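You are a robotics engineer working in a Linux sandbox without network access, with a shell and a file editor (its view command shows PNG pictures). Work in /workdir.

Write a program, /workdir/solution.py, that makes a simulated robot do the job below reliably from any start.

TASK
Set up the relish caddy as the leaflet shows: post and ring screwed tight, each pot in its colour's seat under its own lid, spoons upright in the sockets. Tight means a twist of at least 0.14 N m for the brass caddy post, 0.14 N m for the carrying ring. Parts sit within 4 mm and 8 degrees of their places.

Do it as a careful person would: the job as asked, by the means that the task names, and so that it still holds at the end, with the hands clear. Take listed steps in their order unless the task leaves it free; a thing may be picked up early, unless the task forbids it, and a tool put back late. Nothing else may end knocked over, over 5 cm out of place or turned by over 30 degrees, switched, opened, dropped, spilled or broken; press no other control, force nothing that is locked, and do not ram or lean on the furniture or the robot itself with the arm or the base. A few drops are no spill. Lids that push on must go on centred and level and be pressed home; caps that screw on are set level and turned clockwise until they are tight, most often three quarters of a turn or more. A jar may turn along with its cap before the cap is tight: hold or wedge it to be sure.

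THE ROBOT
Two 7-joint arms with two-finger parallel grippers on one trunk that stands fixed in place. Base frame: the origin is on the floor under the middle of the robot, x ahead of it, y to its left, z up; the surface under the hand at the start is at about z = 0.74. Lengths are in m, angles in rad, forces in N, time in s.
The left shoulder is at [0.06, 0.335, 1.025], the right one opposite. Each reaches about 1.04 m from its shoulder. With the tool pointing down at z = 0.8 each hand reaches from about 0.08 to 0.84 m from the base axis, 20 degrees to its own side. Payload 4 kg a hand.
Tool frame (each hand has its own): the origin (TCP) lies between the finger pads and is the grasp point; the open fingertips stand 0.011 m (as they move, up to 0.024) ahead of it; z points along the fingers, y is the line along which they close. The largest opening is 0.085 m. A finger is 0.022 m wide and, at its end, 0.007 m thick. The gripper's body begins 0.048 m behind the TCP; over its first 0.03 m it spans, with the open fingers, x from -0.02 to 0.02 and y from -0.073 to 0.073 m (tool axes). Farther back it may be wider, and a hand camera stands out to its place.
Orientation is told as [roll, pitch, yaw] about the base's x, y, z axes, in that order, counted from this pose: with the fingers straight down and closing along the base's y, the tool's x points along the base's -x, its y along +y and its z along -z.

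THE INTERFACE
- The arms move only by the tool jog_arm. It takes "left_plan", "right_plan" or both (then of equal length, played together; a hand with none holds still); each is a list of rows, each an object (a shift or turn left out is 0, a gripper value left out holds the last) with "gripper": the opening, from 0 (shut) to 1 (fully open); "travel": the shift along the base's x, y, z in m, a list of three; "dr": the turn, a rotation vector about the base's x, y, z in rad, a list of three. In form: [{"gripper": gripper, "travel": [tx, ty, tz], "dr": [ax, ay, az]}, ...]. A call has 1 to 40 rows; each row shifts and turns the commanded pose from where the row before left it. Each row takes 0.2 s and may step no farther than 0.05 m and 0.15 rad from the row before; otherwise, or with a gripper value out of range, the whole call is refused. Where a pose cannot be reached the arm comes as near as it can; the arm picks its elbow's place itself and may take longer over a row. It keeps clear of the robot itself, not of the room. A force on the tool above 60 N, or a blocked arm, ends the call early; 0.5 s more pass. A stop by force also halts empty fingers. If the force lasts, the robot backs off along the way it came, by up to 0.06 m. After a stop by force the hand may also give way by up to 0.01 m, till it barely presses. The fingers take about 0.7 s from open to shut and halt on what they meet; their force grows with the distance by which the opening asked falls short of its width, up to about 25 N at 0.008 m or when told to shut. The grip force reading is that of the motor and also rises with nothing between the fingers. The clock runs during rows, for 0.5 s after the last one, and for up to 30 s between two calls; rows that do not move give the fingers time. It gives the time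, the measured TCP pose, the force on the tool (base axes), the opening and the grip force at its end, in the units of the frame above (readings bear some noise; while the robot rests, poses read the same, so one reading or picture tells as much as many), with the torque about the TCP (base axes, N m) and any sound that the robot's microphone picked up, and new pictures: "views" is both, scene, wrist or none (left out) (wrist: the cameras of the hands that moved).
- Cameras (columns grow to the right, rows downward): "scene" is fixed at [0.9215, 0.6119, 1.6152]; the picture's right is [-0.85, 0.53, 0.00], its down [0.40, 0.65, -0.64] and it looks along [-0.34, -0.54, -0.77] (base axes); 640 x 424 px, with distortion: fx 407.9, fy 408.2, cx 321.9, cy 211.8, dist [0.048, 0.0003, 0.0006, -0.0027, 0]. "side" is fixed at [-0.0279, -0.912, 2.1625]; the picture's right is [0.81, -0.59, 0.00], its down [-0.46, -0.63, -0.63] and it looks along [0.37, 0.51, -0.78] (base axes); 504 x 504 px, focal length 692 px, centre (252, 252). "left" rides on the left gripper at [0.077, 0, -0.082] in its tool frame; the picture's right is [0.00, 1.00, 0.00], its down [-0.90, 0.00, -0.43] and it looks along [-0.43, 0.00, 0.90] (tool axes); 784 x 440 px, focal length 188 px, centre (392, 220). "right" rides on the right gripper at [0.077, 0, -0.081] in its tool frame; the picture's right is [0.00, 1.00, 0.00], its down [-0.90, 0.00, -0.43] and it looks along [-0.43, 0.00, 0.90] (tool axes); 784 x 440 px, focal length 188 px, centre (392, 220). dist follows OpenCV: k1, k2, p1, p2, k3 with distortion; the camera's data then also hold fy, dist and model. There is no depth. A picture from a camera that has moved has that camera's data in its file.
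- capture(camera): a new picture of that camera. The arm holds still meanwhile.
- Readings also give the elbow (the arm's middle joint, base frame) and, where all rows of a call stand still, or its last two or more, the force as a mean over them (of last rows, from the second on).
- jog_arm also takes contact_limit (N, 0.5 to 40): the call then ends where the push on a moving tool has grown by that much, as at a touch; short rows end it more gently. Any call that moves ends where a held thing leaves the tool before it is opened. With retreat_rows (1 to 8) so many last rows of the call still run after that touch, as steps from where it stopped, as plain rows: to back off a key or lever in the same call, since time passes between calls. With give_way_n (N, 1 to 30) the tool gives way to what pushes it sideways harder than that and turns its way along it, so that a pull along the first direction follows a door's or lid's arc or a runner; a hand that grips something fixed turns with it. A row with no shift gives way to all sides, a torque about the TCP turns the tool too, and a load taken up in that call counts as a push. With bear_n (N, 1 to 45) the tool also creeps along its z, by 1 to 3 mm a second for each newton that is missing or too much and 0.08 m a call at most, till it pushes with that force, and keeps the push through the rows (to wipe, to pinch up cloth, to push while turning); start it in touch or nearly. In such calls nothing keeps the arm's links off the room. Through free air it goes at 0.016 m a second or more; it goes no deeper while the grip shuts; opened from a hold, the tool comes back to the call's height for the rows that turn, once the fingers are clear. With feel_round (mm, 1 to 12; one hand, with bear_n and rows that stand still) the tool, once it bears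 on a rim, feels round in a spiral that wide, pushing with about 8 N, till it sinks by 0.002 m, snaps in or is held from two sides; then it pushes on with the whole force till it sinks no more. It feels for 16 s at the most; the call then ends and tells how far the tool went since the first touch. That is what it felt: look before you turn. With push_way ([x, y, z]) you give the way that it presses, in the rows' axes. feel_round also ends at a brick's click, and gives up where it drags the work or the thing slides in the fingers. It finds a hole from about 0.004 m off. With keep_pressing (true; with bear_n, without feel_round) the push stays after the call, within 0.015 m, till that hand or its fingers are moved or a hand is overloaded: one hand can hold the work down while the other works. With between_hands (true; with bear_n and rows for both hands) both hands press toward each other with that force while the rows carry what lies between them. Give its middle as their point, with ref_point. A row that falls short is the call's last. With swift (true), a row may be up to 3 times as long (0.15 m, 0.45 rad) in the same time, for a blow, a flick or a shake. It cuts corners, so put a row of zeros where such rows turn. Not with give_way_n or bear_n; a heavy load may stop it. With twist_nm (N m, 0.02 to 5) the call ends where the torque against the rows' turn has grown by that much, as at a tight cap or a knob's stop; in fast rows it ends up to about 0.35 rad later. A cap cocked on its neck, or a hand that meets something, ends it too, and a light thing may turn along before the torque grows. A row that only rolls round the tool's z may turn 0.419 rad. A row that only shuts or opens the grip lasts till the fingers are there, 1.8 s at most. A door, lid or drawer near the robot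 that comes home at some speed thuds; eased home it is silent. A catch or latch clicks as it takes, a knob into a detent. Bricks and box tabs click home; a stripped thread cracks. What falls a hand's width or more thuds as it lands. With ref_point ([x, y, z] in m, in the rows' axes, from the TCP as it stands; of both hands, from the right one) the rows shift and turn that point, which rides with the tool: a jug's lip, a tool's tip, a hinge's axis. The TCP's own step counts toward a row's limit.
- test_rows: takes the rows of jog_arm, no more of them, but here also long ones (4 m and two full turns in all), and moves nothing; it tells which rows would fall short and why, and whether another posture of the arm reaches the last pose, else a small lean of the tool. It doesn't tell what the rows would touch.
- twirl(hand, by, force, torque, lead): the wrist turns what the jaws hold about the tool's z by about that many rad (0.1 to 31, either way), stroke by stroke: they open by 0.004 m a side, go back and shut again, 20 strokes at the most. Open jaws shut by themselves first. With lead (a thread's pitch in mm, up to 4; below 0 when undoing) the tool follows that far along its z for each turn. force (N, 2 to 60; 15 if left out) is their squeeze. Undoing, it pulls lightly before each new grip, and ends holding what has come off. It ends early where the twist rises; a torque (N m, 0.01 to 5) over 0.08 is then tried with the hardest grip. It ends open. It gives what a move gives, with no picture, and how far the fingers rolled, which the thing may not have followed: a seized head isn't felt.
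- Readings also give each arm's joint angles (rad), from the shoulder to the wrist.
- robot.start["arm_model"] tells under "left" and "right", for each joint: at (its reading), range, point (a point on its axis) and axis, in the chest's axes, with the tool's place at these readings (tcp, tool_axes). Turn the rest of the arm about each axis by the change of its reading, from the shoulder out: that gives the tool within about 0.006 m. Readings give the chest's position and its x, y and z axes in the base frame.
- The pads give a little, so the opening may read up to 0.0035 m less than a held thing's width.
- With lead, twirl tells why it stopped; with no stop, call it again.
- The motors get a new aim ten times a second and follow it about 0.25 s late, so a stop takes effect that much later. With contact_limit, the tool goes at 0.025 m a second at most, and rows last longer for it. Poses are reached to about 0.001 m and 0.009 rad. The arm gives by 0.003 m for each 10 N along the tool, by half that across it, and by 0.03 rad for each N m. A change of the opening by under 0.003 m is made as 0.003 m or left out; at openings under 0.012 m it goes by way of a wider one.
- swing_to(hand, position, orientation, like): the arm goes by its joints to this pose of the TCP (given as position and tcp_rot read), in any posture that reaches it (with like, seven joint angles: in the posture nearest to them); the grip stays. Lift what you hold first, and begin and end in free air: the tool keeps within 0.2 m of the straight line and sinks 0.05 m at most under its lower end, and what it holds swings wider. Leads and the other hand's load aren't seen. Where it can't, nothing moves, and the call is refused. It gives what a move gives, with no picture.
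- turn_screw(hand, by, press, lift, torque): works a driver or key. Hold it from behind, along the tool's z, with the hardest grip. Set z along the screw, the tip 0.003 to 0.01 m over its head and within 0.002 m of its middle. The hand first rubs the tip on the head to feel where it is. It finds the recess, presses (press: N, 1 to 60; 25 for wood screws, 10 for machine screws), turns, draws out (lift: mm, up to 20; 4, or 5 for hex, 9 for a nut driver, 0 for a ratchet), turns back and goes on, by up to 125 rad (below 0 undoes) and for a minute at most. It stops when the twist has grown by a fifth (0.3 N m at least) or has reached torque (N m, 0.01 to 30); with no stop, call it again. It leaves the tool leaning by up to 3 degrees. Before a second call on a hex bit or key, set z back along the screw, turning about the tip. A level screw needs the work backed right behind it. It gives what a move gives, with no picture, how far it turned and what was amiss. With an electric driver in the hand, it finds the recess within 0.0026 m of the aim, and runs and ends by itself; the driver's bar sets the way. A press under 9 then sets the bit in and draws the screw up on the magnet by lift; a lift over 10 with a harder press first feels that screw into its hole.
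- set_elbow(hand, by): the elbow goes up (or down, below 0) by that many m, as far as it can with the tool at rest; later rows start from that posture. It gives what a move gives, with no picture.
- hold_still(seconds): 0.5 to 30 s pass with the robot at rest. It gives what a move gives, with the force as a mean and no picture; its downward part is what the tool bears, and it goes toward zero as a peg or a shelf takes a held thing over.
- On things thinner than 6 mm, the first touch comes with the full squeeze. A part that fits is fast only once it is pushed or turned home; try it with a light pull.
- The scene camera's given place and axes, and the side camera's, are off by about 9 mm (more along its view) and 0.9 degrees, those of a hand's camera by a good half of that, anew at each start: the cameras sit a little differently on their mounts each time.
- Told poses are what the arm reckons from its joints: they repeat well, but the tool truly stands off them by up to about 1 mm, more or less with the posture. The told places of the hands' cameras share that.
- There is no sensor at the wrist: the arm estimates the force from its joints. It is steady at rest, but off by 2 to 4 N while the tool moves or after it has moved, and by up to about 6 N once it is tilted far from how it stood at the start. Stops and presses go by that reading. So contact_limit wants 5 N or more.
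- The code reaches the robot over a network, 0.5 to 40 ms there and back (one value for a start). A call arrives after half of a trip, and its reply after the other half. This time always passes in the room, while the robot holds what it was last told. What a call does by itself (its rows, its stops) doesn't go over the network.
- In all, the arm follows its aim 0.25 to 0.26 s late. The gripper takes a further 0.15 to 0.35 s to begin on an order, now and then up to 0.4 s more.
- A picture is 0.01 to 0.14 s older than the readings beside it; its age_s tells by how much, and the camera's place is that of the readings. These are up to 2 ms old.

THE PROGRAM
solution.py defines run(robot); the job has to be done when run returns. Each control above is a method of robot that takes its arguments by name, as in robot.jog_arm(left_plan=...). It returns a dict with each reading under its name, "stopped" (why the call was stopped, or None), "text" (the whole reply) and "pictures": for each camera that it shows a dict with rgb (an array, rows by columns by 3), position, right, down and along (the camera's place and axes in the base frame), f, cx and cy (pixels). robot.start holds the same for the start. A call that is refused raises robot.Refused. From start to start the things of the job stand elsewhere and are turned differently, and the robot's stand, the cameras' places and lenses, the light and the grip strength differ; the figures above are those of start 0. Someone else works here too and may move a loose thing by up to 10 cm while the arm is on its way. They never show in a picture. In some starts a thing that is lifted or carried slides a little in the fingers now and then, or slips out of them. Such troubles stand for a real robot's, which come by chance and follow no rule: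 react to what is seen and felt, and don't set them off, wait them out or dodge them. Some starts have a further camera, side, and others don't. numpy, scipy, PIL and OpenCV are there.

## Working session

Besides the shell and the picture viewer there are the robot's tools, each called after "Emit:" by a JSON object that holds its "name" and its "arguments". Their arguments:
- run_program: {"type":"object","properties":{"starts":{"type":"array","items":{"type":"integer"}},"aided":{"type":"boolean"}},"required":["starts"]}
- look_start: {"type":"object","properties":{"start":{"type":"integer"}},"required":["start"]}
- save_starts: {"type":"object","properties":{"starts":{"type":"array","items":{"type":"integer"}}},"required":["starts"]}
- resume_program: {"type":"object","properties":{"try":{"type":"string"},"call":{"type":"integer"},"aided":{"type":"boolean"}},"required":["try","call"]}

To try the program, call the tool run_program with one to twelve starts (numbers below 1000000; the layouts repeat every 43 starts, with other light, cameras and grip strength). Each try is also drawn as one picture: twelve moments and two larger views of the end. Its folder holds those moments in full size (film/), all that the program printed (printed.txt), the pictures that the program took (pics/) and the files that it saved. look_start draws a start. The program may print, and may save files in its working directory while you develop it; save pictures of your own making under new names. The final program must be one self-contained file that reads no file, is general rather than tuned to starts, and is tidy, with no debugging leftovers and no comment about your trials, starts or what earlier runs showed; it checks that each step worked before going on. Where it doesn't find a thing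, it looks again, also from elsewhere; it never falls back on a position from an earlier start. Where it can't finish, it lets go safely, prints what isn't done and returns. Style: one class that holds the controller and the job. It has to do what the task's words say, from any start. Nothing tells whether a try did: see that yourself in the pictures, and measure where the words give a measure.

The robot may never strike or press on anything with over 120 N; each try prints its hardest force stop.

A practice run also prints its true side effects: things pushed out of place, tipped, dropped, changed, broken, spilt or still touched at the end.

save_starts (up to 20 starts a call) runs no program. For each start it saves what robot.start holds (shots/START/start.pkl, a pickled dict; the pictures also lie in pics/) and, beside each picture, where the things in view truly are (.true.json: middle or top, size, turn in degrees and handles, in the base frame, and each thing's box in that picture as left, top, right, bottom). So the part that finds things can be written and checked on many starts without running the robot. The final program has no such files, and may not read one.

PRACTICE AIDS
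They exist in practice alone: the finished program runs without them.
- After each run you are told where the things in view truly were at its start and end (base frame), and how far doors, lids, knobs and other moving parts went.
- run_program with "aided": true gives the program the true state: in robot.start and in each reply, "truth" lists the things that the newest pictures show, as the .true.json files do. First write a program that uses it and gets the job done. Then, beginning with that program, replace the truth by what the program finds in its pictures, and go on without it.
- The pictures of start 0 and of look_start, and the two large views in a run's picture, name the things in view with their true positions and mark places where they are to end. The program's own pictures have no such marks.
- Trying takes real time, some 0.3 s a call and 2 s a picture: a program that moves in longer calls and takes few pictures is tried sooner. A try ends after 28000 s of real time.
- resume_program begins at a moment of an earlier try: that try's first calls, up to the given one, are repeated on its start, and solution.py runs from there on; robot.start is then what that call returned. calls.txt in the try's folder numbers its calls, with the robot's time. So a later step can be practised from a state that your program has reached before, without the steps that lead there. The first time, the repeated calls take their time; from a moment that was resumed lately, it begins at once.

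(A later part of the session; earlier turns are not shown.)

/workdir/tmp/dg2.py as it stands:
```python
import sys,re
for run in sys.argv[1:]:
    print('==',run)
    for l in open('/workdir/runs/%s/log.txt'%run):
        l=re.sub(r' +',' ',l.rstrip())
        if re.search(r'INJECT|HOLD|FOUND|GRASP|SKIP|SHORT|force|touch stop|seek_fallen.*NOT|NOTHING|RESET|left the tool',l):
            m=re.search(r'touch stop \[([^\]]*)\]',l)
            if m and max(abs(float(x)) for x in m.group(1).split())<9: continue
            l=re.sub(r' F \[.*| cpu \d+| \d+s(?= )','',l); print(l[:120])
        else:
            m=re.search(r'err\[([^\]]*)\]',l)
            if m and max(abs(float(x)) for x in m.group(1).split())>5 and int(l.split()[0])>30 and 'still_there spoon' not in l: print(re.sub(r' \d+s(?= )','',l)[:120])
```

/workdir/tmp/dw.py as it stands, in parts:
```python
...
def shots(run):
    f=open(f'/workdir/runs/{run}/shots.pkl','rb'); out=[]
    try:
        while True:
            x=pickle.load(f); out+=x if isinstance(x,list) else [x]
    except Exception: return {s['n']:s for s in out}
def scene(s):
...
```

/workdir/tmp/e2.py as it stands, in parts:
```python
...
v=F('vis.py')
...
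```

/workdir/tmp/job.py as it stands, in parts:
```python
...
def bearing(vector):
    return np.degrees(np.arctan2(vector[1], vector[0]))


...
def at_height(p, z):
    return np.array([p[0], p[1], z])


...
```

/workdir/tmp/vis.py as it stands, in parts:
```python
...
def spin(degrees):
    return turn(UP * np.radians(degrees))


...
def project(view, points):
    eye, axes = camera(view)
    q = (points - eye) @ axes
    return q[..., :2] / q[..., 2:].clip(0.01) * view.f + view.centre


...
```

Emit:
{"name": "run_program", "arguments": {"starts": [37,38,39,40,41,42], "aided": true}}

```text
start 37: the program ran to its end; ended at 2578 s after 936 calls; force stops 0; side effects: none; picture: runs/024_start37/film.png
truly, at the start (base frame, m): caddy foot middle [0.59, 0.103, 0.773], turned -42.0 degrees; caddy turntable middle [0.651, 0.436, 0.761], turned -50.0 degrees; red relish pot middle [0.683, -0.239, 0.771], turned -88.0 degrees; red pot lid middle [0.59, -0.167, 0.759], turned -88.0 degrees; green relish pot middle [0.676, -0.087, 0.771], turned -88.0 degrees; green pot lid middle [0.596, -0.319, 0.759], turned -88.0 degrees; yellow relish pot middle [0.686, -0.315, 0.771], turned -88.0 degrees; yellow pot lid middle [0.586, -0.091, 0.759], turned -88.0 degrees; blue relish pot middle [0.679, -0.163, 0.771], turned -88.0 degrees; blue pot lid middle [0.593, -0.243, 0.759], turned -88.0 degrees; relish spoon middle [0.759, -0.108, 0.793], turned -88.0 degrees; relish spoon middle [0.762, -0.168, 0.793], turned -88.0 degrees; relish spoon middle [0.764, -0.228, 0.793], turned -88.0 degrees; relish spoon middle [0.767, -0.288, 0.793], turned -88.0 degrees; brass caddy post middle [0.738, 0.293, 0.791], turned -85.0 degrees; carrying ring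 middle [0.588, 0.281, 0.771], turned -85.0 degrees
truly, at the end (base frame, m): caddy foot middle [0.59, 0.103, 0.773], turned -42.0 degrees; caddy turntable middle [0.591, 0.103, 0.777], turned 159.0 degrees; red relish pot middle [0.647, 0.126, 0.795], turned 113.0 degrees; red pot lid middle [0.647, 0.125, 0.831], turned 114.0 degrees; green relish pot middle [0.568, 0.158, 0.795], turned -158.0 degrees; green pot lid middle [0.568, 0.158, 0.831], turned -158.0 degrees; yellow relish pot middle [0.535, 0.079, 0.795], turned -66.0 degrees; yellow pot lid middle [0.536, 0.08, 0.831], turned -64.0 degrees; blue relish pot middle [0.614, 0.047, 0.795], turned 24.0 degrees; blue pot lid middle [0.613, 0.046, 0.831], turned 25.0 degrees; relish spoon middle [0.618, 0.182, 0.817], turned 125.0 degrees; relish spoon middle [0.514, 0.131, 0.817], turned 35.0 degrees; relish spoon middle [0.67, 0.075, 0.817], turned -143.0 degrees; relish spoon middle [0.559, 0.024, 0.817], turned 132.0 degrees; brass caddy post middle [0.59, 0.103, 0.847], turned 175.0 degrees; carrying ring middle [0.59, 0.103, 0.917], turned 110.0 degrees
The caddy is set up.
real 4905 cpu 1295 MB 309

start 38: the program ran to its end; ended at 1879 s after 763 calls; force stops 0; side effects: none; picture: runs/024_start38/film.png
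truly, at the start (base frame, m): caddy foot middle [0.578, 0.073, 0.773], turned -125.0 degrees; caddy turntable middle [0.615, 0.44, 0.761], turned -54.0 degrees; red relish pot middle [0.629, -0.252, 0.771], turned -89.0 degrees; red pot lid middle [0.538, -0.177, 0.759], turned -89.0 degrees; green relish pot middle [0.627, -0.1, 0.771], turned -89.0 degrees; green pot lid middle [0.54, -0.329, 0.759], turned -89.0 degrees; yellow relish pot middle [0.63, -0.328, 0.771], turned -89.0 degrees; yellow pot lid middle [0.537, -0.101, 0.759], turned -89.0 degrees; blue relish pot middle [0.628, -0.176, 0.771], turned -89.0 degrees; blue pot lid middle [0.539, -0.253, 0.759], turned -89.0 degrees; relish spoon middle [0.71, -0.122, 0.793], turned -89.0 degrees; relish spoon middle [0.711, -0.182, 0.793], turned -89.0 degrees; relish spoon middle [0.711, -0.242, 0.793], turned -89.0 degrees; relish spoon middle [0.712, -0.302, 0.793], turned -89.0 degrees; brass caddy post middle [0.692, 0.291, 0.791], turned -89.0 degrees; carrying ring middle [0.542, 0.289, 0.771], turned -89.0 degrees
truly, at the end (base frame, m): caddy foot middle [0.578, 0.073, 0.773], turned -125.0 degrees; caddy turntable middle [0.579, 0.073, 0.777], turned 157.0 degrees; red relish pot middle [0.635, 0.095, 0.795], turned 111.0 degrees; red pot lid middle [0.636, 0.094, 0.831], turned 112.0 degrees; green relish pot middle [0.557, 0.129, 0.795], turned -163.0 degrees; green pot lid middle [0.558, 0.129, 0.831], turned -162.0 degrees; yellow relish pot middle [0.522, 0.051, 0.795], turned -68.0 degrees; yellow pot lid middle [0.523, 0.051, 0.831], turned -68.0 degrees; blue relish pot middle [0.601, 0.017, 0.795], turned 21.0 degrees; blue pot lid middle [0.6, 0.016, 0.831], turned 22.0 degrees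; relish spoon middle [0.657, 0.043, 0.817], turned -145.0 degrees; relish spoon middle [0.608, 0.15, 0.817], turned -34.0 degrees; relish spoon middle [0.549, -0.003, 0.817], turned -46.0 degrees; relish spoon middle [0.498, 0.105, 0.817], turned -146.0 degrees; brass caddy post middle [0.578, 0.073, 0.847], turned 171.0 degrees; carrying ring middle [0.578, 0.073, 0.917], turned 110.0 degrees
The caddy is set up.
real 3183 cpu 676 MB 335

start 39: the program ran to its end; ended at 3434 s after 950 calls; force stops 0; side effects: none; picture: runs/024_start39/film.png
truly, at the start (base frame, m): caddy foot middle [0.604, 0.14, 0.773], turned -82.0 degrees; caddy turntable middle [0.599, 0.47, 0.761], turned -52.0 degrees; red relish pot middle [0.63, -0.198, 0.771], turned -90.0 degrees; red pot lid middle [0.54, -0.122, 0.759], turned -90.0 degrees; green relish pot middle [0.63, -0.046, 0.771], turned -90.0 degrees; green pot lid middle [0.54, -0.274, 0.759], turned -90.0 degrees; yellow relish pot middle [0.63, -0.274, 0.771], turned -90.0 degrees; yellow pot lid middle [0.54, -0.046, 0.759], turned -90.0 degrees; blue relish pot middle [0.63, -0.122, 0.771], turned -90.0 degrees; blue pot lid middle [0.54, -0.198, 0.759], turned -90.0 degrees; relish spoon middle [0.712, -0.07, 0.793], turned -90.0 degrees; relish spoon middle [0.712, -0.13, 0.793], turned -90.0 degrees; relish spoon middle [0.712, -0.19, 0.793], turned -90.0 degrees; relish spoon middle [0.712, -0.25, 0.793], turned -90.0 degrees; brass caddy post middle [0.682, 0.324, 0.791], turned -87.0 degrees; carrying ring middle [0.532, 0.316, 0.771], turned -87.0 degrees
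truly, at the end (base frame, m): caddy foot middle [0.604, 0.14, 0.773], turned -82.0 degrees; caddy turntable middle [0.604, 0.139, 0.777], turned -20.0 degrees; red relish pot middle [0.549, 0.113, 0.795], turned -68.0 degrees; red pot lid middle [0.549, 0.112, 0.831], turned -65.0 degrees; green relish pot middle [0.63, 0.084, 0.795], turned 23.0 degrees; green pot lid middle [0.629, 0.085, 0.831], turned 24.0 degrees; yellow relish pot middle [0.659, 0.164, 0.795], turned 114.0 degrees; yellow pot lid middle [0.658, 0.164, 0.831], turned 115.0 degrees; blue relish pot middle [0.579, 0.194, 0.795], turned -156.0 degrees; blue pot lid middle [0.578, 0.194, 0.831], turned -154.0 degrees; relish spoon middle [0.684, 0.112, 0.817], turned 36.0 degrees; relish spoon middle [0.828, -0.084, 0.745], turned 135.0 degrees; relish spoon middle [0.797, -0.095, 0.743], turned -32.0 degrees; relish spoon middle [0.579, 0.06, 0.817], turned -46.0 degrees; brass caddy post middle [0.604, 0.14, 0.847], turned 172.0 degrees; carrying ring middle [0.604, 0.14, 0.917], turned 110.0 degrees
SKIP the spoon 2 is lost
SKIP the spoon 3 is lost
The caddy is set up.
real 6400 cpu 2228 MB 308

start 40: the program ran to its end; ended at 2440 s after 852 calls; force stops 0; side effects: none; picture: runs/024_start40/film.png
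truly, at the start (base frame, m): caddy foot middle [0.553, 0.13, 0.773], turned 141.0 degrees; caddy turntable middle [0.618, 0.437, 0.761], turned -55.0 degrees; red relish pot middle [0.63, -0.198, 0.771], turned -90.0 degrees; red pot lid middle [0.54, -0.122, 0.759], turned -90.0 degrees; green relish pot middle [0.63, -0.046, 0.771], turned -90.0 degrees; green pot lid middle [0.54, -0.274, 0.759], turned -90.0 degrees; yellow relish pot middle [0.63, -0.274, 0.771], turned -90.0 degrees; yellow pot lid middle [0.54, -0.046, 0.759], turned -90.0 degrees; blue relish pot middle [0.63, -0.122, 0.771], turned -90.0 degrees; blue pot lid middle [0.54, -0.198, 0.759], turned -90.0 degrees; relish spoon middle [0.712, -0.07, 0.793], turned -90.0 degrees; relish spoon middle [0.712, -0.13, 0.793], turned -90.0 degrees; relish spoon middle [0.712, -0.19, 0.793], turned -90.0 degrees; relish spoon middle [0.712, -0.25, 0.793], turned -90.0 degrees; brass caddy post middle [0.692, 0.287, 0.791], turned -90.0 degrees; carrying ring middle [0.542, 0.288, 0.771], turned -90.0 degrees
truly, at the end (base frame, m): caddy foot middle [0.553, 0.13, 0.773], turned 141.0 degrees; caddy turntable middle [0.553, 0.13, 0.777], turned 162.0 degrees; red relish pot middle [0.608, 0.157, 0.795], turned 115.0 degrees; red pot lid middle [0.608, 0.156, 0.831], turned 114.0 degrees; green relish pot middle [0.527, 0.184, 0.795], turned -157.0 degrees; green pot lid middle [0.528, 0.184, 0.831], turned -156.0 degrees; yellow relish pot middle [0.499, 0.103, 0.795], turned -64.0 degrees; yellow pot lid middle [0.5, 0.104, 0.831], turned -62.0 degrees; blue relish pot middle [0.58, 0.076, 0.795], turned 26.0 degrees; blue pot lid middle [0.579, 0.075, 0.831], turned 26.0 degrees; relish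 spoon middle [0.634, 0.107, 0.817], turned 42.0 degrees; relish spoon middle [0.576, 0.211, 0.817], turned 128.0 degrees; relish spoon middle [0.475, 0.153, 0.817], turned -142.0 degrees; relish spoon middle [0.526, 0.05, 0.817], turned -43.0 degrees; brass caddy post middle [0.553, 0.13, 0.847], turned 169.0 degrees; carrying ring middle [0.553, 0.13, 0.917], turned 110.0 degrees
The caddy is set up.
real 4463 cpu 1215 MB 308

start 41: the program ran to its end; ended at 3035 s after 937 calls; force stops 0; side effects: none; picture: runs/024_start41/film.png
truly, at the start (base frame, m): caddy foot middle [0.558, 0.14, 0.773], turned 165.0 degrees; caddy turntable middle [0.586, 0.456, 0.761], turned -45.0 degrees; red relish pot middle [0.626, -0.208, 0.771], turned -90.0 degrees; red pot lid middle [0.536, -0.133, 0.759], turned -90.0 degrees; green relish pot middle [0.625, -0.056, 0.771], turned -90.0 degrees; green pot lid middle [0.537, -0.285, 0.759], turned -90.0 degrees; yellow relish pot middle [0.627, -0.284, 0.771], turned -90.0 degrees; yellow pot lid middle [0.535, -0.057, 0.759], turned -90.0 degrees; blue relish pot middle [0.626, -0.132, 0.771], turned -90.0 degrees; blue pot lid middle [0.536, -0.209, 0.759], turned -90.0 degrees; relish spoon middle [0.708, -0.08, 0.793], turned -90.0 degrees; relish spoon middle [0.708, -0.14, 0.793], turned -90.0 degrees; relish spoon middle [0.708, -0.2, 0.793], turned -90.0 degrees; relish spoon middle [0.709, -0.26, 0.793], turned -90.0 degrees; brass caddy post middle [0.687, 0.321, 0.791], turned -80.0 degrees; carrying ring middle [0.539, 0.295, 0.771], turned -80.0 degrees
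truly, at the end (base frame, m): caddy foot middle [0.616, 0.12, 0.773], turned 156.0 degrees; caddy turntable middle [0.616, 0.119, 0.777], turned 68.0 degrees; red relish pot middle [0.639, 0.063, 0.795], turned 22.0 degrees; red pot lid middle [0.639, 0.062, 0.831], turned 22.0 degrees; green relish pot middle [0.672, 0.142, 0.795], turned 109.0 degrees; green pot lid middle [0.672, 0.141, 0.831], turned 110.0 degrees; yellow relish pot middle [0.594, 0.175, 0.795], turned -160.0 degrees; yellow pot lid middle [0.595, 0.174, 0.831], turned -166.0 degrees; blue relish pot middle [0.56, 0.097, 0.795], turned -68.0 degrees; blue pot lid middle [0.56, 0.097, 0.831], turned -66.0 degrees; relish spoon middle [0.696, 0.089, 0.817], turned 43.0 degrees; relish spoon middle [0.645, 0.198, 0.817], turned 124.0 degrees; relish spoon middle [0.659, 0.034, 0.743], turned 133.0 degrees; relish spoon middle [0.583, 0.042, 0.817], turned 131.0 degrees; brass caddy post middle [0.616, 0.12, 0.847], turned -180.0 degrees; carrying ring middle [0.616, 0.12, 0.917], turned 110.0 degrees
SKIP the spoon 3 is lost
The caddy is set up.
real 5735 cpu 1774 MB 322

start 42: the program ran to its end; ended at 6371 s after 1689 calls; force stops 0; side effects: none; picture: runs/024_start42/film.png
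truly, at the start (base frame, m): caddy foot middle [0.658, 0.164, 0.773], turned 100.0 degrees; caddy turntable middle [0.653, 0.455, 0.761], turned -53.0 degrees; red relish pot middle [0.68, -0.198, 0.771], turned -90.0 degrees; red pot lid middle [0.59, -0.122, 0.759], turned -90.0 degrees; green relish pot middle [0.68, -0.046, 0.771], turned -90.0 degrees; green pot lid middle [0.59, -0.274, 0.759], turned -90.0 degrees; yellow relish pot middle [0.68, -0.274, 0.771], turned -90.0 degrees; yellow pot lid middle [0.59, -0.046, 0.759], turned -90.0 degrees; blue relish pot middle [0.68, -0.122, 0.771], turned -90.0 degrees; blue pot lid middle [0.59, -0.198, 0.759], turned -90.0 degrees; relish spoon middle [0.762, -0.07, 0.793], turned -90.0 degrees; relish spoon middle [0.762, -0.13, 0.793], turned -90.0 degrees; relish spoon middle [0.762, -0.19, 0.793], turned -90.0 degrees; relish spoon middle [0.762, -0.25, 0.793], turned -90.0 degrees; brass caddy post middle [0.732, 0.307, 0.791], turned -88.0 degrees; carrying ring middle [0.582, 0.303, 0.771], turned -88.0 degrees
truly, at the end (base frame, m): caddy foot middle [0.658, 0.164, 0.773], turned 100.0 degrees; caddy turntable middle [0.658, 0.165, 0.777], turned -134.0 degrees; red relish pot middle [0.663, 0.214, 0.799], turned 179.0 degrees; red pot lid middle [0.668, 0.169, 0.81], turned -173.0 degrees; green relish pot middle [0.613, 0.155, 0.802], turned -101.0 degrees; green pot lid middle [0.642, 0.141, 0.819], turned -105.0 degrees; yellow relish pot middle [0.658, 0.105, 0.796], turned -4.0 degrees; yellow pot lid middle [0.658, 0.104, 0.832], turned 5.0 degrees; blue relish pot middle [0.717, 0.163, 0.799], turned 112.0 degrees; blue pot lid middle [0.703, 0.112, 0.79], turned -141.0 degrees; relish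 spoon middle [0.607, -0.209, 0.747], turned -71.0 degrees; relish spoon middle [0.636, -0.159, 0.747], turned -75.0 degrees; relish spoon middle [0.61, -0.217, 0.748], turned 110.0 degrees; relish spoon middle [0.614, -0.215, 0.754], turned 71.0 degrees; brass caddy post middle [0.698, 0.135, 0.808], turned 76.0 degrees; carrying ring middle [0.765, 0.118, 0.81], turned 72.0 degrees
SKIP the spoon 3 does not go into its place
SKIP the spoon 2 is lost
SKIP the spoon 4 is lost
SKIP the spoon 1 does not go into its place
The caddy is set up.
real 11248 cpu 4543 MB 306
```

```bash
cd /workdir; python3 tmp/dg2.py 024_start38 024_start37 | cut -c1-110
```

```text
== 024_start38
364 INJECT drop spoon 1 [708.4 -121.7 878.6] 2 15
366 RESET right [-0.175, 1.054, -1.176, 1.656, 1.815, 1.091, 1.538] set_in
368 RESET done True [-0.974, 0.726, -1.747, 1.677, 0.716, 1.604, 2.337]
379 sits_right spoon 1 0.19/0.36/0.94 d[3.2 3.1 -1.7] err[-158.6 180.3 22.3] tilt 1.7/true 0
383 seek_fallen spoon 1 NOT 0.27/0.70/0.62 err[-235.8 69.9 -51.3] tilt 93.7/true 0
395 FOUND spoon 1 [783.9 -92.1 743.9] fallen
403 INJECT drop spoon 2 [548.9 -4.1 863.0] 14 17
405 RESET right [-0.241, 0.976, -1.208, 2.023, 1.936, 0.672, 1.792] set_in
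407 RESET done True [-0.993, 0.648, -1.665, 1.676, 0.649, 1.543, 2.426]
418 sits_right spoon 2 0.16/0.27/0.86 d[0.8 1.5 -2.2] err[-28.4 11.7 43.8] tilt 4.3/true 90
430 FOUND spoon 2 [578.4 -14.3 771.4] fallen
438 INJECT drop spoon 3 [710.4 -241.7 879.2] 2 19
440 RESET right [-0.449, 0.962, -1.119, 1.789, 1.81, 0.864, 1.609] set_in
442 RESET done True [-0.997, 0.597, -1.604, 1.676, 0.6, 1.506, 2.477]
453 sits_right spoon 3 0.19/0.50/1.00 d[-4.9 0.9 0.0] err[-33.9 11.1 46.0] tilt 2.2/true 90
457 seek_fallen spoon 3 ok 0.31/0.84/0.92 err[-100.7 -90.1 -11.9] tilt 114.4/true 90
465 seek_fallen spoon 3 NOT 0.23/0.73/0.93 err[-101.1 -87.8 -14.8] tilt 111.4/true 90
477 seek_fallen spoon 3 NOT 0.36/0.42/1.00 err[2.9 -15.5 5.1] tilt 90.1/true 90
481 seek_fallen spoon 3 NOT 0.29/0.57/0.71 err[-102.4 -103.7 -27.4] tilt 92.9/true 90
486 seek_fallen spoon 3 NOT 0.23/0.30/0.83 err[-25.8 266.0 -24.8] tilt 86.3/true 90
490 seek_fallen spoon 3 NOT 0.26/0.37/1.00 err[-100.0 304.5 -19.3] tilt 80.4/true 90
503 FOUND spoon 3 [752.9 -250.6 758.3] fallen
511 INJECT drop spoon 4 [583.0 -66.9 878.7] 13 21
513 RESET right [-0.197, 0.712, -0.86, 2.023, 1.95, 0.37, 1.562] set_in
515 RESET done True [-1.004, 0.55, -1.552, 1.674, 0.555, 1.471, 2.536]
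526 sits_right spoon 4 0.18/0.48/1.00 d[-4.8 1.2 -0.3] err[-33.6 11.4 45.7] tilt 1.1/true 90
530 seek_fallen spoon 4 ok 0.32/0.89/0.77 err[-101.4 -127.3 -16.9] tilt 75.9/true 90
538 seek_fallen spoon 4 NOT 0.24/0.57/0.86 err[-102.2 -136.6 -21.8] tilt 102.4/true 90
550 FOUND spoon 4 [673.6 -33.3 752.1] fallen
556 HOLD cost 111 skew 0 stands False grounded True spot 11
556 GRASP spoon 2 right True 0.0056 yaw -229 tilt 0 z 0.7832
559 touch stop [0.4 0.7 -17.4]
573 FOUND spoon 2 [584.2 -212.9 746.5] fallen
579 HOLD cost 102 skew 0 stands False grounded True spot 57
579 GRASP spoon 4 right True 0.0059 yaw -227 tilt -0 z 0.7647
582 touch stop [-0.2 0.2 -15.1]
596 FOUND spoon 4 [608.2 -155.6 748.3] fallen
602 HOLD cost 14 skew 0 stands True grounded True spot 46
602 GRASP spoon 4 right True 0.0059 yaw -166 tilt -45 z 0.7690
631 HOLD cost 14 skew 0 stands True grounded True spot 46
631 GRASP spoon 2 right True 0.0059 yaw -164 tilt -45 z 0.7691
662 HOLD cost 120 skew 10 stands False grounded True spot 46
662 GRASP spoon 1 right True 0.0059 yaw -91 tilt -30 z 0.7666
667 SHORT right [18.1 5.0 29.5] [0.159, 1.44, -0.757, 0.258, 0.71, 2.053, 3.06] o 0.0341
668 SHORT right [28.0 -62.8 12.8] [0.152, 1.297, -0.522, 0.374, 0.461, 2.049, 3.061] o 0.0
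668 RESET right [0.152, 1.297, -0.522, 0.374, 0.461, 2.049, 3.061] look_from
669 SHORT right [-28.5 -7.4 131.8] [0.15, 1.204, -0.44, 0.454, 0.374, 2.047, 3.058] o 0.0
669 RESET done False [0.15, 1.204, -0.44, 0.454, 0.374, 2.047, 3.058]
680 FOUND spoon 1 [583.9 -213.0 746.5] fallen
686 HOLD cost 14 skew 0 stands True grounded True spot 46
686 GRASP spoon 1 right True 0.0059 yaw -165 tilt -45 z 0.7690
714 HOLD cost 109 skew 0 stands False grounded False spot 35
714 GRASP spoon 3 right True 0.0059 yaw 1 tilt 15 z 0.7779
731 FOUND spoon 3 [587.2 -212.7 747.4] fallen
737 HOLD cost 14 skew 0 stands True grounded True spot 46
737 GRASP spoon 3 right True 0.0059 yaw -165 tilt -45 z 0.7691
== 024_start37
367 INJECT drop spoon 1 [641.7 -30.5 879.5] 8 17
369 RESET right [-0.154, 0.93, -1.075, 1.806, 1.792, 0.712, 1.737] set_in
371 RESET done True [-1.002, 0.595, -1.602, 1.674, 0.595, 1.503, 2.487]
382 sits_right spoon 1 0.19/0.42/1.00 d[-0.9 3.2 1.4] err[-160.9 22.9 75.4] tilt 3.4/true 90
386 seek_fallen spoon 1 ok 0.37/1.00/1.00 err[-21.9 3.7 44.1] tilt 111.4/true 90
394 FOUND spoon 1 [723.3 2.7 745.2] fallen
402 INJECT drop spoon 2 [599.1 -11.4 879.4] 11 18
404 RESET right [-0.178, 0.888, -1.073, 1.894, 1.808, 0.59, 1.801] set_in
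406 RESET done True [-1.005, 0.581, -1.593, 1.677, 0.586, 1.494, 2.498]
417 sits_right spoon 2 0.18/0.46/1.00 d[-0.4 3.5 1.2] err[-146.3 -4.7 71.2] tilt 3.6/true 95
421 seek_fallen spoon 2 ok 0.51/0.83/1.00 err[-15.4 1.5 27.6] tilt 106.7/true 95
429 FOUND spoon 2 [709.2 29.9 747.4] fallen
437 INJECT drop spoon 3 [762.2 -229.3 879.8] 1 20
439 RESET right [-0.283, 0.908, -0.864, 1.595, 1.627, 0.689, 1.728] set_in
441 RESET done True [-1.014, 0.555, -1.567, 1.679, 0.562, 1.471, 2.527]
452 sits_right spoon 3 0.14/0.27/0.97 d[-0.1 -0.4 -1.2] err[-146.2 -8.6 68.8] tilt 2.5/true 95
456 seek_fallen spoon 3 ok 0.47/0.71/1.00 err[-7.3 -1.2 12.3] tilt 100.7/true 95
464 NOTHING spoon 3
468 seek_fallen spoon 3 ok 0.44/0.83/1.00 err[-71.9 81.1 37.8] tilt 68.6/true 101
476 seek_fallen spoon 3 NOT 0.38/0.39/1.00 err[-51.6 63.3 15.6] tilt 102.3/true 101
489 NOTHING spoon 3
494 seek_fallen spoon 3 NOT 0.24/0.57/0.61 err[-197.3 -132.3 -0.0] tilt 93.5/true 90
499 seek_fallen spoon 3 NOT 0.32/0.00/1.00 err[-133.3 212.9 1.7] tilt 92.4/true 95
504 seek_fallen spoon 3 ok 0.40/0.63/1.00 err[5.4 -9.2 12.1] tilt 105.3/true 95
512 seek_fallen spoon 3 NOT 0.26/0.43/0.88 err[-1.1 -1.0 11.4] tilt 102.1/true 90
516 seek_fallen spoon 3 ok 0.56/0.81/0.86 err[-2.3 -43.0 -18.1] tilt 111.8/true 0
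524 seek_fallen spoon 3 NOT 0.16/0.57/0.92 err[-0.8 -63.5 -44.4] tilt 92.3/true 0
529 seek_fallen spoon 3 ok 0.32/0.69/1.00 err[2.1 8.2 11.6] tilt 88.1/true 90
537 seek_fallen spoon 3 NOT 0.28/0.53/1.00 err[-0.5 -2.1 8.7] tilt 94.3/true 90
542 seek_fallen spoon 3 ok 0.49/0.57/0.54 err[-182.4 -70.8 -45.0] tilt 93.2/true 0
550 seek_fallen spoon 3 NOT 0.15/0.43/0.95 err[-182.7 -71.5 -44.4] tilt 96.8/true 0
555 seek_fallen spoon 3 ok 0.41/0.77/1.00 err[43.2 227.0 3.6] tilt 83.0/true 95
563 seek_fallen spoon 3 NOT 0.37/0.14/1.00 err[44.7 227.5 3.1] tilt 83.0/true 95
567 seek_fallen spoon 3 ok 0.41/0.61/1.00 err[-131.4 220.0 11.5] tilt 97.1/true 95
575 seek_fallen spoon 3 NOT 0.36/0.16/1.00 err[-132.9 212.6 1.9] tilt 82.4/true 95
588 FOUND spoon 3 [831.9 -192.9 750.8] fallen
596 INJECT drop spoon 4 [750.8 -268.9 878.8] 3 22
598 RESET right [0.042, 0.689, -0.098, 1.681, 0.881, 0.117, 2.251] set_in
600 RESET done True [-1.005, 0.552, -1.56, 1.677, 0.56, 1.475, 2.529]
611 sits_right spoon 4 0.17/0.47/0.92 d[-0.9 4.8 -1.4] err[-146.8 -3.4 68.6] tilt 2.3/true 95
615 seek_fallen spoon 4 ok 0.43/0.96/1.00 err[-9.7 -23.8 41.7] tilt 109.3/true 95
623 seek_fallen spoon 4 NOT 0.24/0.46/1.00 err[-7.4 0.2 11.5] tilt 94.2/true 90
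627 seek_fallen spoon 4 ok 0.40/0.68/1.00 err[-74.3 65.2 36.2] tilt 67.6/true 101
635 seek_fallen spoon 4 ok 0.38/0.55/1.00 err[-52.3 62.8 16.0] tilt 102.3/true 101
635 FOUND spoon 4 [779.7 -129.2 768.0] fallen
642 HOLD cost 105 skew 0 stands False grounded True spot 46
642 GRASP spoon 1 right True 0.0059 yaw -204 tilt -15 z 0.7664
659 FOUND spoon 1 [636.1 -204.2 747.6] fallen
665 HOLD cost 105 skew 0 stands False grounded True spot 46
665 GRASP spoon 2 right False 0.0 yaw 28 tilt 15 z 0.7665
679 FOUND spoon 2 [707.4 47.2 742.3] fallen
685 HOLD cost 117 skew 10 stands False grounded True spot 57
685 GRASP spoon 2 right True 0.0059 yaw -180 tilt -15 z 0.7661
 | 687 jog_arm stopped in row 3 (right hand): the held thing left the tool; the commanded pose is now the meas
687 SHORT right [-57.7 -195.9 -34.5] [0.37, 1.246, -0.925, 0.648, 1.07, 1.319, -0.918] o 0.0
701 FOUND spoon 2 [724.3 -4.1 742.3] fallen
707 HOLD cost 105 skew 0 stands False grounded True spot 46
707 GRASP spoon 2 right True 0.0059 yaw -210 tilt -15 z 0.7664
724 FOUND spoon 2 [611.1 -148.0 746.6] fallen
730 HOLD cost 14 skew 0 stands True grounded True spot 46
730 GRASP spoon 2 right True 0.0059 yaw -167 tilt -45 z 0.7686
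759 HOLD cost 360 skew 29 stands False grounded False spot 11
759 GRASP spoon 4 right False 0.0 yaw -44 tilt 15 z 0.7916
765 seek_fallen spoon 4 ok 0.36/0.57/0.62 err[40.3 -118.0 -72.1] tilt 94.6/true 4
773 seek_fallen spoon 4 NOT 0.27/0.47/0.92 err[34.5 -118.9 -73.5] tilt 95.1/true 4
777 seek_fallen spoon 4 ok 0.37/0.52/1.00 err[-45.2 24.9 16.0] tilt 100.6/true 101
785 seek_fallen spoon 4 NOT 0.38/0.43/0.96 err[-35.9 4.1 3.0] tilt 86.0/true 101
797 FOUND spoon 4 [841.0 -309.6 751.1] fallen
803 HOLD cost 14 skew 0 stands True grounded True spot 46
803 GRASP spoon 1 right True 0.0059 yaw -165 tilt -45 z 0.7687
834 HOLD cost 105 skew 0 stands False grounded True spot 46
834 GRASP spoon 3 right True 0.0059 yaw -21 tilt 15 z 0.7662
837 touch stop [0.2 0.2 -9.7]
851 FOUND spoon 3 [635.0 -203.1 746.8] fallen
857 HOLD cost 14 skew 0 stands True grounded True spot 46
857 GRASP spoon 3 right True 0.0059 yaw -165 tilt -45 z 0.7686
886 HOLD cost 105 skew 0 stands False grounded True spot 46
886 GRASP spoon 4 right True 0.0059 yaw 7 tilt 15 z 0.7661
889 touch stop [0.4 -0.3 -10.9]
903 FOUND spoon 4 [635.3 -204.0 746.9] fallen
909 HOLD cost 14 skew 0 stands True grounded True spot 46
909 GRASP spoon 4 right True 0.0059 yaw -165 tilt -45 z 0.7686
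```

```bash
cd /workdir; python3 tmp/dg2.py 024_start42 | grep -v "seek_fallen\|RESET.*set_in\|RESET done\|NOTHING" | cut -c1-130 | head -120
```

```text
== 024_start42
217 track yellow pot NOT 0.23/0.19/1.00 d9.5 err[-12.7 -54.6 0.5]
219 track yellow pot NOT 0.15/0.77/1.00 d11.1 err[-3.3 -15.0 0.5]
368 INJECT drop spoon 1 [631.0 84.3 879.5] 11 15
408 FOUND spoon 1 [567.5 267.0 745.7] fallen
417 INJECT drop spoon 2 [670.5 20.8 879.3] 9 17
432 sits_right spoon 2 0.22/0.17/1.00 d[1.9 5.6 -0.0] err[-94.0 35.1 74.0] tilt 5.4/true 90
444 FOUND spoon 2 [726.9 55.3 743.4] fallen
452 INJECT drop spoon 3 [749.5 -167.8 879.8] 3 19
467 sits_right spoon 3 0.21/0.33/1.00 d[0.3 4.5 0.9] err[-95.1 34.0 74.9] tilt 4.3/true 90
518 FOUND spoon 3 [763.6 19.7 752.1] fallen
527 INJECT drop spoon 4 [742.5 -205.6 878.9] 4 22
542 sits_right spoon 4 0.18/0.21/1.00 d[0.0 4.6 -0.6] err[-95.3 34.0 73.4] tilt 5.1/true 90
567 FOUND spoon 4 [571.6 268.2 752.1] fallen
574 HOLD cost 116 skew 0 stands False grounded True spot 57
574 GRASP spoon 1 right True 0.0048 yaw -187 tilt -45 z 0.7690
 | 576 jog_arm stopped in row 14 (right hand): the held thing left the tool; the commanded pose is now the measured one
576 SHORT right [39.3 -255.2 -113.0] [1.473, 0.86, 0.922, 1.621, -0.143, 0.347, -0.799] o 0.0
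600 FOUND spoon 1 [777.3 -110.6 773.2] fallen
601 SHORT right [-1.7 -5.6 -28.1] [1.175, 1.162, 0.335, 0.723, 0.199, 1.012, -1.176] o 0.0164
601 RESET right [1.175, 1.162, 0.335, 0.723, 0.199, 1.012, -1.176] gather
602 SHORT right [2.3 5.8 29.0] [1.134, 1.016, 0.309, 0.49, 0.182, 1.375, -1.026] o 0.016
604 SHORT right [-3.0 -5.0 -28.7] [1.044, 1.155, -0.084, 0.719, 0.628, 1.065, -1.333] o 0.0164
605 SHORT right [4.9 3.1 24.1] [0.489, 1.065, -0.848, 1.127, 1.031, 0.963, 2.353] o 0.0
605 RESET right [0.489, 1.065, -0.848, 1.127, 1.031, 0.963, 2.353] look_from
691 FOUND spoon 4 [777.9 -129.5 771.9] fallen
708 FOUND spoon 2 [726.6 55.7 743.7] fallen
747 FOUND spoon 2 [726.9 54.9 743.5] fallen
786 FOUND spoon 2 [726.8 55.6 743.5] fallen
792 HOLD cost 121 skew 0 stands False grounded True spot 23
792 GRASP spoon 2 right True 0.006 yaw -154 tilt -45 z 0.7655
794 SHORT right [-49.9 -24.3 -95.4] [0.223, 1.26, -0.607, 0.557, 0.056, 2.053, 2.395] o 0.006
794 RESET right [0.223, 1.26, -0.607, 0.557, 0.056, 2.053, 2.395] put_down
795 SHORT right [-7.5 -2.1 120.7] [0.216, 1.237, -0.613, 0.571, 0.056, 2.047, 2.395] o 0.006
798 SHORT right [22.5 -2.9 21.5] [0.276, 1.48, -0.466, 0.311, 0.031, 2.066, 2.534] o 0.034
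799 SHORT right [-0.1 -24.4 45.4] [0.257, 1.4, -0.475, 0.393, 0.021, 2.051, 2.51] o 0.0
799 RESET right [0.257, 1.4, -0.475, 0.393, 0.021, 2.051, 2.51] look_from
800 SHORT right [-22.8 -7.5 162.1] [0.251, 1.311, -0.403, 0.461, -0.065, 2.054, 2.505] o 0.0
811 FOUND spoon 2 [456.2 -53.3 740.7] fallen
815 HOLD cost 105 skew 0 stands False grounded False spot 46
815 GRASP spoon 3 right True 0.006 yaw -126 tilt -15 z 0.7685
818 touch stop [0.3 -0.5 -15.2]
820 SHORT right [20.0 5.4 42.1] [0.225, 1.484, -0.927, 0.136, 0.885, 2.032, 3.065] o 0.034
844 FOUND spoon 3 [612.0 -179.3 747.2] fallen
850 HOLD cost 14 skew 0 stands True grounded True spot 46
850 GRASP spoon 2 right True 0.006 yaw -188 tilt -45 z 0.7655
852 SHORT right [102.2 74.4 -23.4] [0.002, 1.494, -1.993, 1.47, -1.587, -1.822, 3.06] o 0.006
853 SHORT right [0.6 1.3 81.4] [0.091, 1.506, -2.225, 1.388, -1.497, -2.049, 3.067] o 0.006
869 FOUND spoon 2 [658.0 -217.2 747.2] fallen
875 HOLD cost 14 skew 0 stands True grounded True spot 46
875 GRASP spoon 3 right True 0.006 yaw -163 tilt -45 z 0.7690
899 FOUND spoon 3 [634.9 -159.8 747.3] fallen
905 HOLD cost 14 skew 0 stands True grounded True spot 46
905 GRASP spoon 3 right True 0.006 yaw -166 tilt -45 z 0.7691
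911 track turntable NOT 0.23/0.80/0.55 d8.7 err[-0.3 8.2 0.5] dyaw 10.7
929 FOUND spoon 3 [634.9 -159.7 746.7] fallen
934 HOLD cost 14 skew 0 stands True grounded True spot 46
934 GRASP spoon 3 right True 0.006 yaw -165 tilt -45 z 0.7691
958 FOUND spoon 3 [635.4 -160.1 746.9] fallen
964 HOLD cost 14 skew 0 stands True grounded True spot 46
964 GRASP spoon 3 right True 0.006 yaw -165 tilt -45 z 0.7691
988 FOUND spoon 3 [635.2 -160.6 747.1] fallen
994 HOLD cost 14 skew 0 stands True grounded True spot 46
994 GRASP spoon 3 right True 0.006 yaw -165 tilt -45 z 0.7690
1018 FOUND spoon 3 [635.2 -159.9 747.0] fallen
1023 HOLD cost 14 skew 0 stands True grounded True spot 46
1023 GRASP spoon 3 right True 0.006 yaw -165 tilt -45 z 0.7690
1047 FOUND spoon 3 [635.0 -160.4 746.9] fallen
1053 HOLD cost 14 skew 0 stands True grounded True spot 46
1053 GRASP spoon 3 right True 0.006 yaw -165 tilt -45 z 0.7687
1077 FOUND spoon 3 [635.0 -160.1 746.6] fallen
1083 HOLD cost 14 skew 0 stands True grounded True spot 46
1083 GRASP spoon 3 right True 0.006 yaw -165 tilt -45 z 0.7689
1107 FOUND spoon 3 [635.8 -159.6 746.8] fallen
1107 SKIP the spoon 3 does not go into its place
1113 HOLD cost 111 skew 0 stands False grounded True spot 46
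1113 GRASP spoon 1 right False 0.0 yaw -90 tilt -30 z 0.7929
1127 FOUND spoon 1 [910.4 -227.3 746.0] fallen
1134 HOLD cost 115 skew 30 stands True grounded True spot 46
1134 GRASP spoon 4 right False 0.0 yaw -240 tilt -45 z 0.7907
1164 FOUND spoon 4 [830.5 -226.6 752.3] fallen
1170 HOLD cost 14 skew 0 stands True grounded True spot 46
1170 GRASP spoon 2 right True 0.006 yaw -164 tilt -45 z 0.7689
1183 RESET right [0.333, 0.866, 0.513, 1.159, 2.73, -1.211, 0.117] look_from
1310 SKIP the spoon 2 is lost
1315 HOLD cost 105 skew 0 stands False grounded False spot 46
1315 GRASP spoon 4 right True 0.0056 yaw 10 tilt 15 z 0.7680
1318 touch stop [-0.5 -0.3 -14.1]
1445 SKIP the spoon 4 is lost
1452 HOLD cost 14 skew 0 stands True grounded True spot 46
1452 GRASP spoon 1 right True 0.006 yaw -167 tilt -45 z 0.7650
1462 touch stop [-1.1 -0.2 -15.3]
1488 FOUND spoon 1 [614.4 -219.0 751.3] fallen
1493 HOLD cost 14 skew 0 stands True grounded True spot 46
1493 GRASP spoon 1 right True 0.006 yaw -171 tilt -45 z 0.7746
1503 touch stop [-1.2 0.5 -11.5]
1517 FOUND spoon 1 [614.3 -224.2 754.8] fallen
1534 FOUND spoon 1 [611.9 -218.1 747.8] fallen
1563 FOUND spoon 1 [608.9 -213.3 746.4] fallen
1566 touch stop [7.7 -1.0 -9.1]
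1592 FOUND spoon 1 [611.3 -214.0 751.7] fallen
1597 HOLD cost 49 skew 20 stands True grounded True spot 46
1597 GRASP spoon 1 right True 0.006 yaw -142 tilt -30 z 0.7734
1607 touch stop [-0.3 -0.9 -11.5]
1610 RESET right [0.562, 1.056, 1.168, 1.164, 2.197, -1.45, 0.403] look_from
1636 FOUND spoon 1 [614.5 -214.3 756.7] fallen
1640 HOLD cost 40 skew 18 stands True grounded False spot 46
1640 GRASP spoon 1 right True 0.0076 yaw -177 tilt -15 z 0.7728
1650 touch stop [-1.1 1.1 -17.9]
1688 FOUND spoon 1 [785.0 -126.2 765.4] fallen
1688 SKIP the spoon 1 does not go into its place
```

View /workdir/runs/024_start42/film.png

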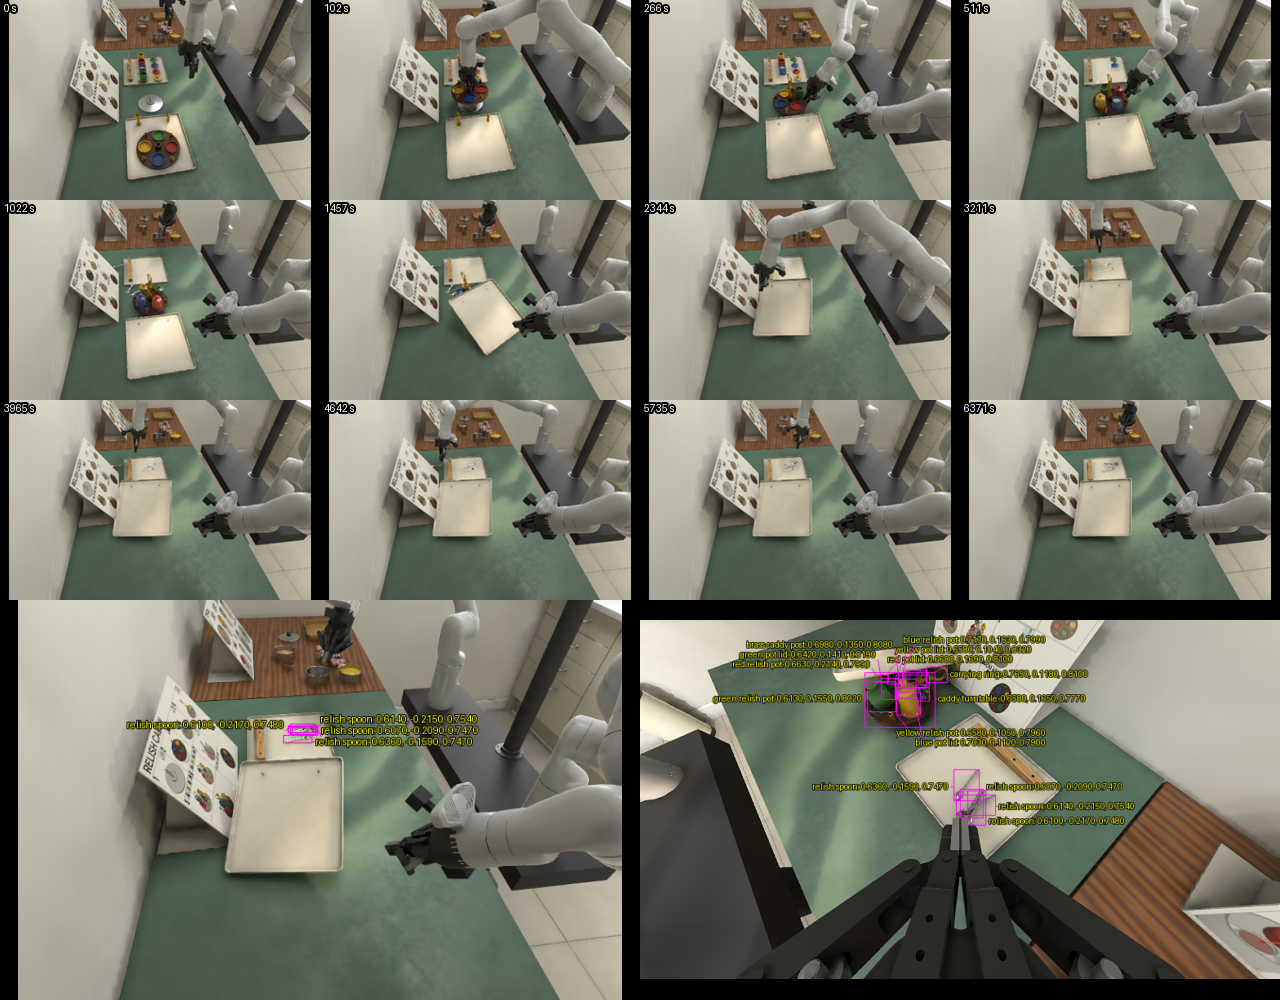

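```bash
cd /workdir/tmp; grep -h "post\|ring" ../runs/02[0-4]*/log.txt | grep -E "track (post|ring) NOT|seek (post|ring)" | wc -l; grep -h "track \(post\|ring\) NOT" ../runs/0[12]*/log.txt | head; cat > t35.py <<'E'
from dw import *
out=[]
for run in ['024_start42','024_start41','024_start37','022_start14']:
    S=shots(run); ks=[k for k in sorted(S) if S[k]['hand']=='left']
    m=S[ks[12]]['mount']; k=ks[5]; s=dict(S[k],mount=m); job,v=scene(s)
    T={t['name']:np.array(t['centre']) for t in S[ks[0]]['truth']}; post,ring=T['brass caddy post'],T['carrying ring']
    R=spin(bearing(post-ring)); o=at_height((post+ring)/2,0.754)
    xs=np.arange(-0.22,0.22,0.0008); ys=np.arange(-0.08,0.36,0.0008)
    P=o+(xs[None,:,None]*R[:,0]+ys[::-1][:,None,None]*R[:,1])
    im=cv2.remap(v.rgb,np.float32(project(v,P)),None,cv2.INTER_LINEAR)
    for x in (-0.15,0,0.15): im[:,int((x+0.22)/0.0008)][::4]=(255,0,0)
    for y in (-0.03,0,0.27,0.30): im[len(ys)-1-int((y+0.08)/0.0008)][::4]=(255,0,0)
    out.append(im); print(run,np.linalg.norm((post-ring)[:2]),(T['caddy turntable']-o)@R)
cv2.imwrite('a.png',np.vstack([np.hstack(out[:2]),np.hstack(out[2:])])[...,::-1])
E
python3 t35.py
```

```text
44
024_start42 0.15005332385522158 [-2.75453210e-19  1.50053324e-01  7.00000000e-03]
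024_start41 0.1502664300500947 [-0.00098492  0.15043946  0.007     ]
024_start37 0.15047923444781344 [-7.97452223e-05  1.49482419e-01  7.00000000e-03]
022_start14 0.15002999700059988 [9.99800060e-06 1.49530097e-01 7.00000000e-03]
```

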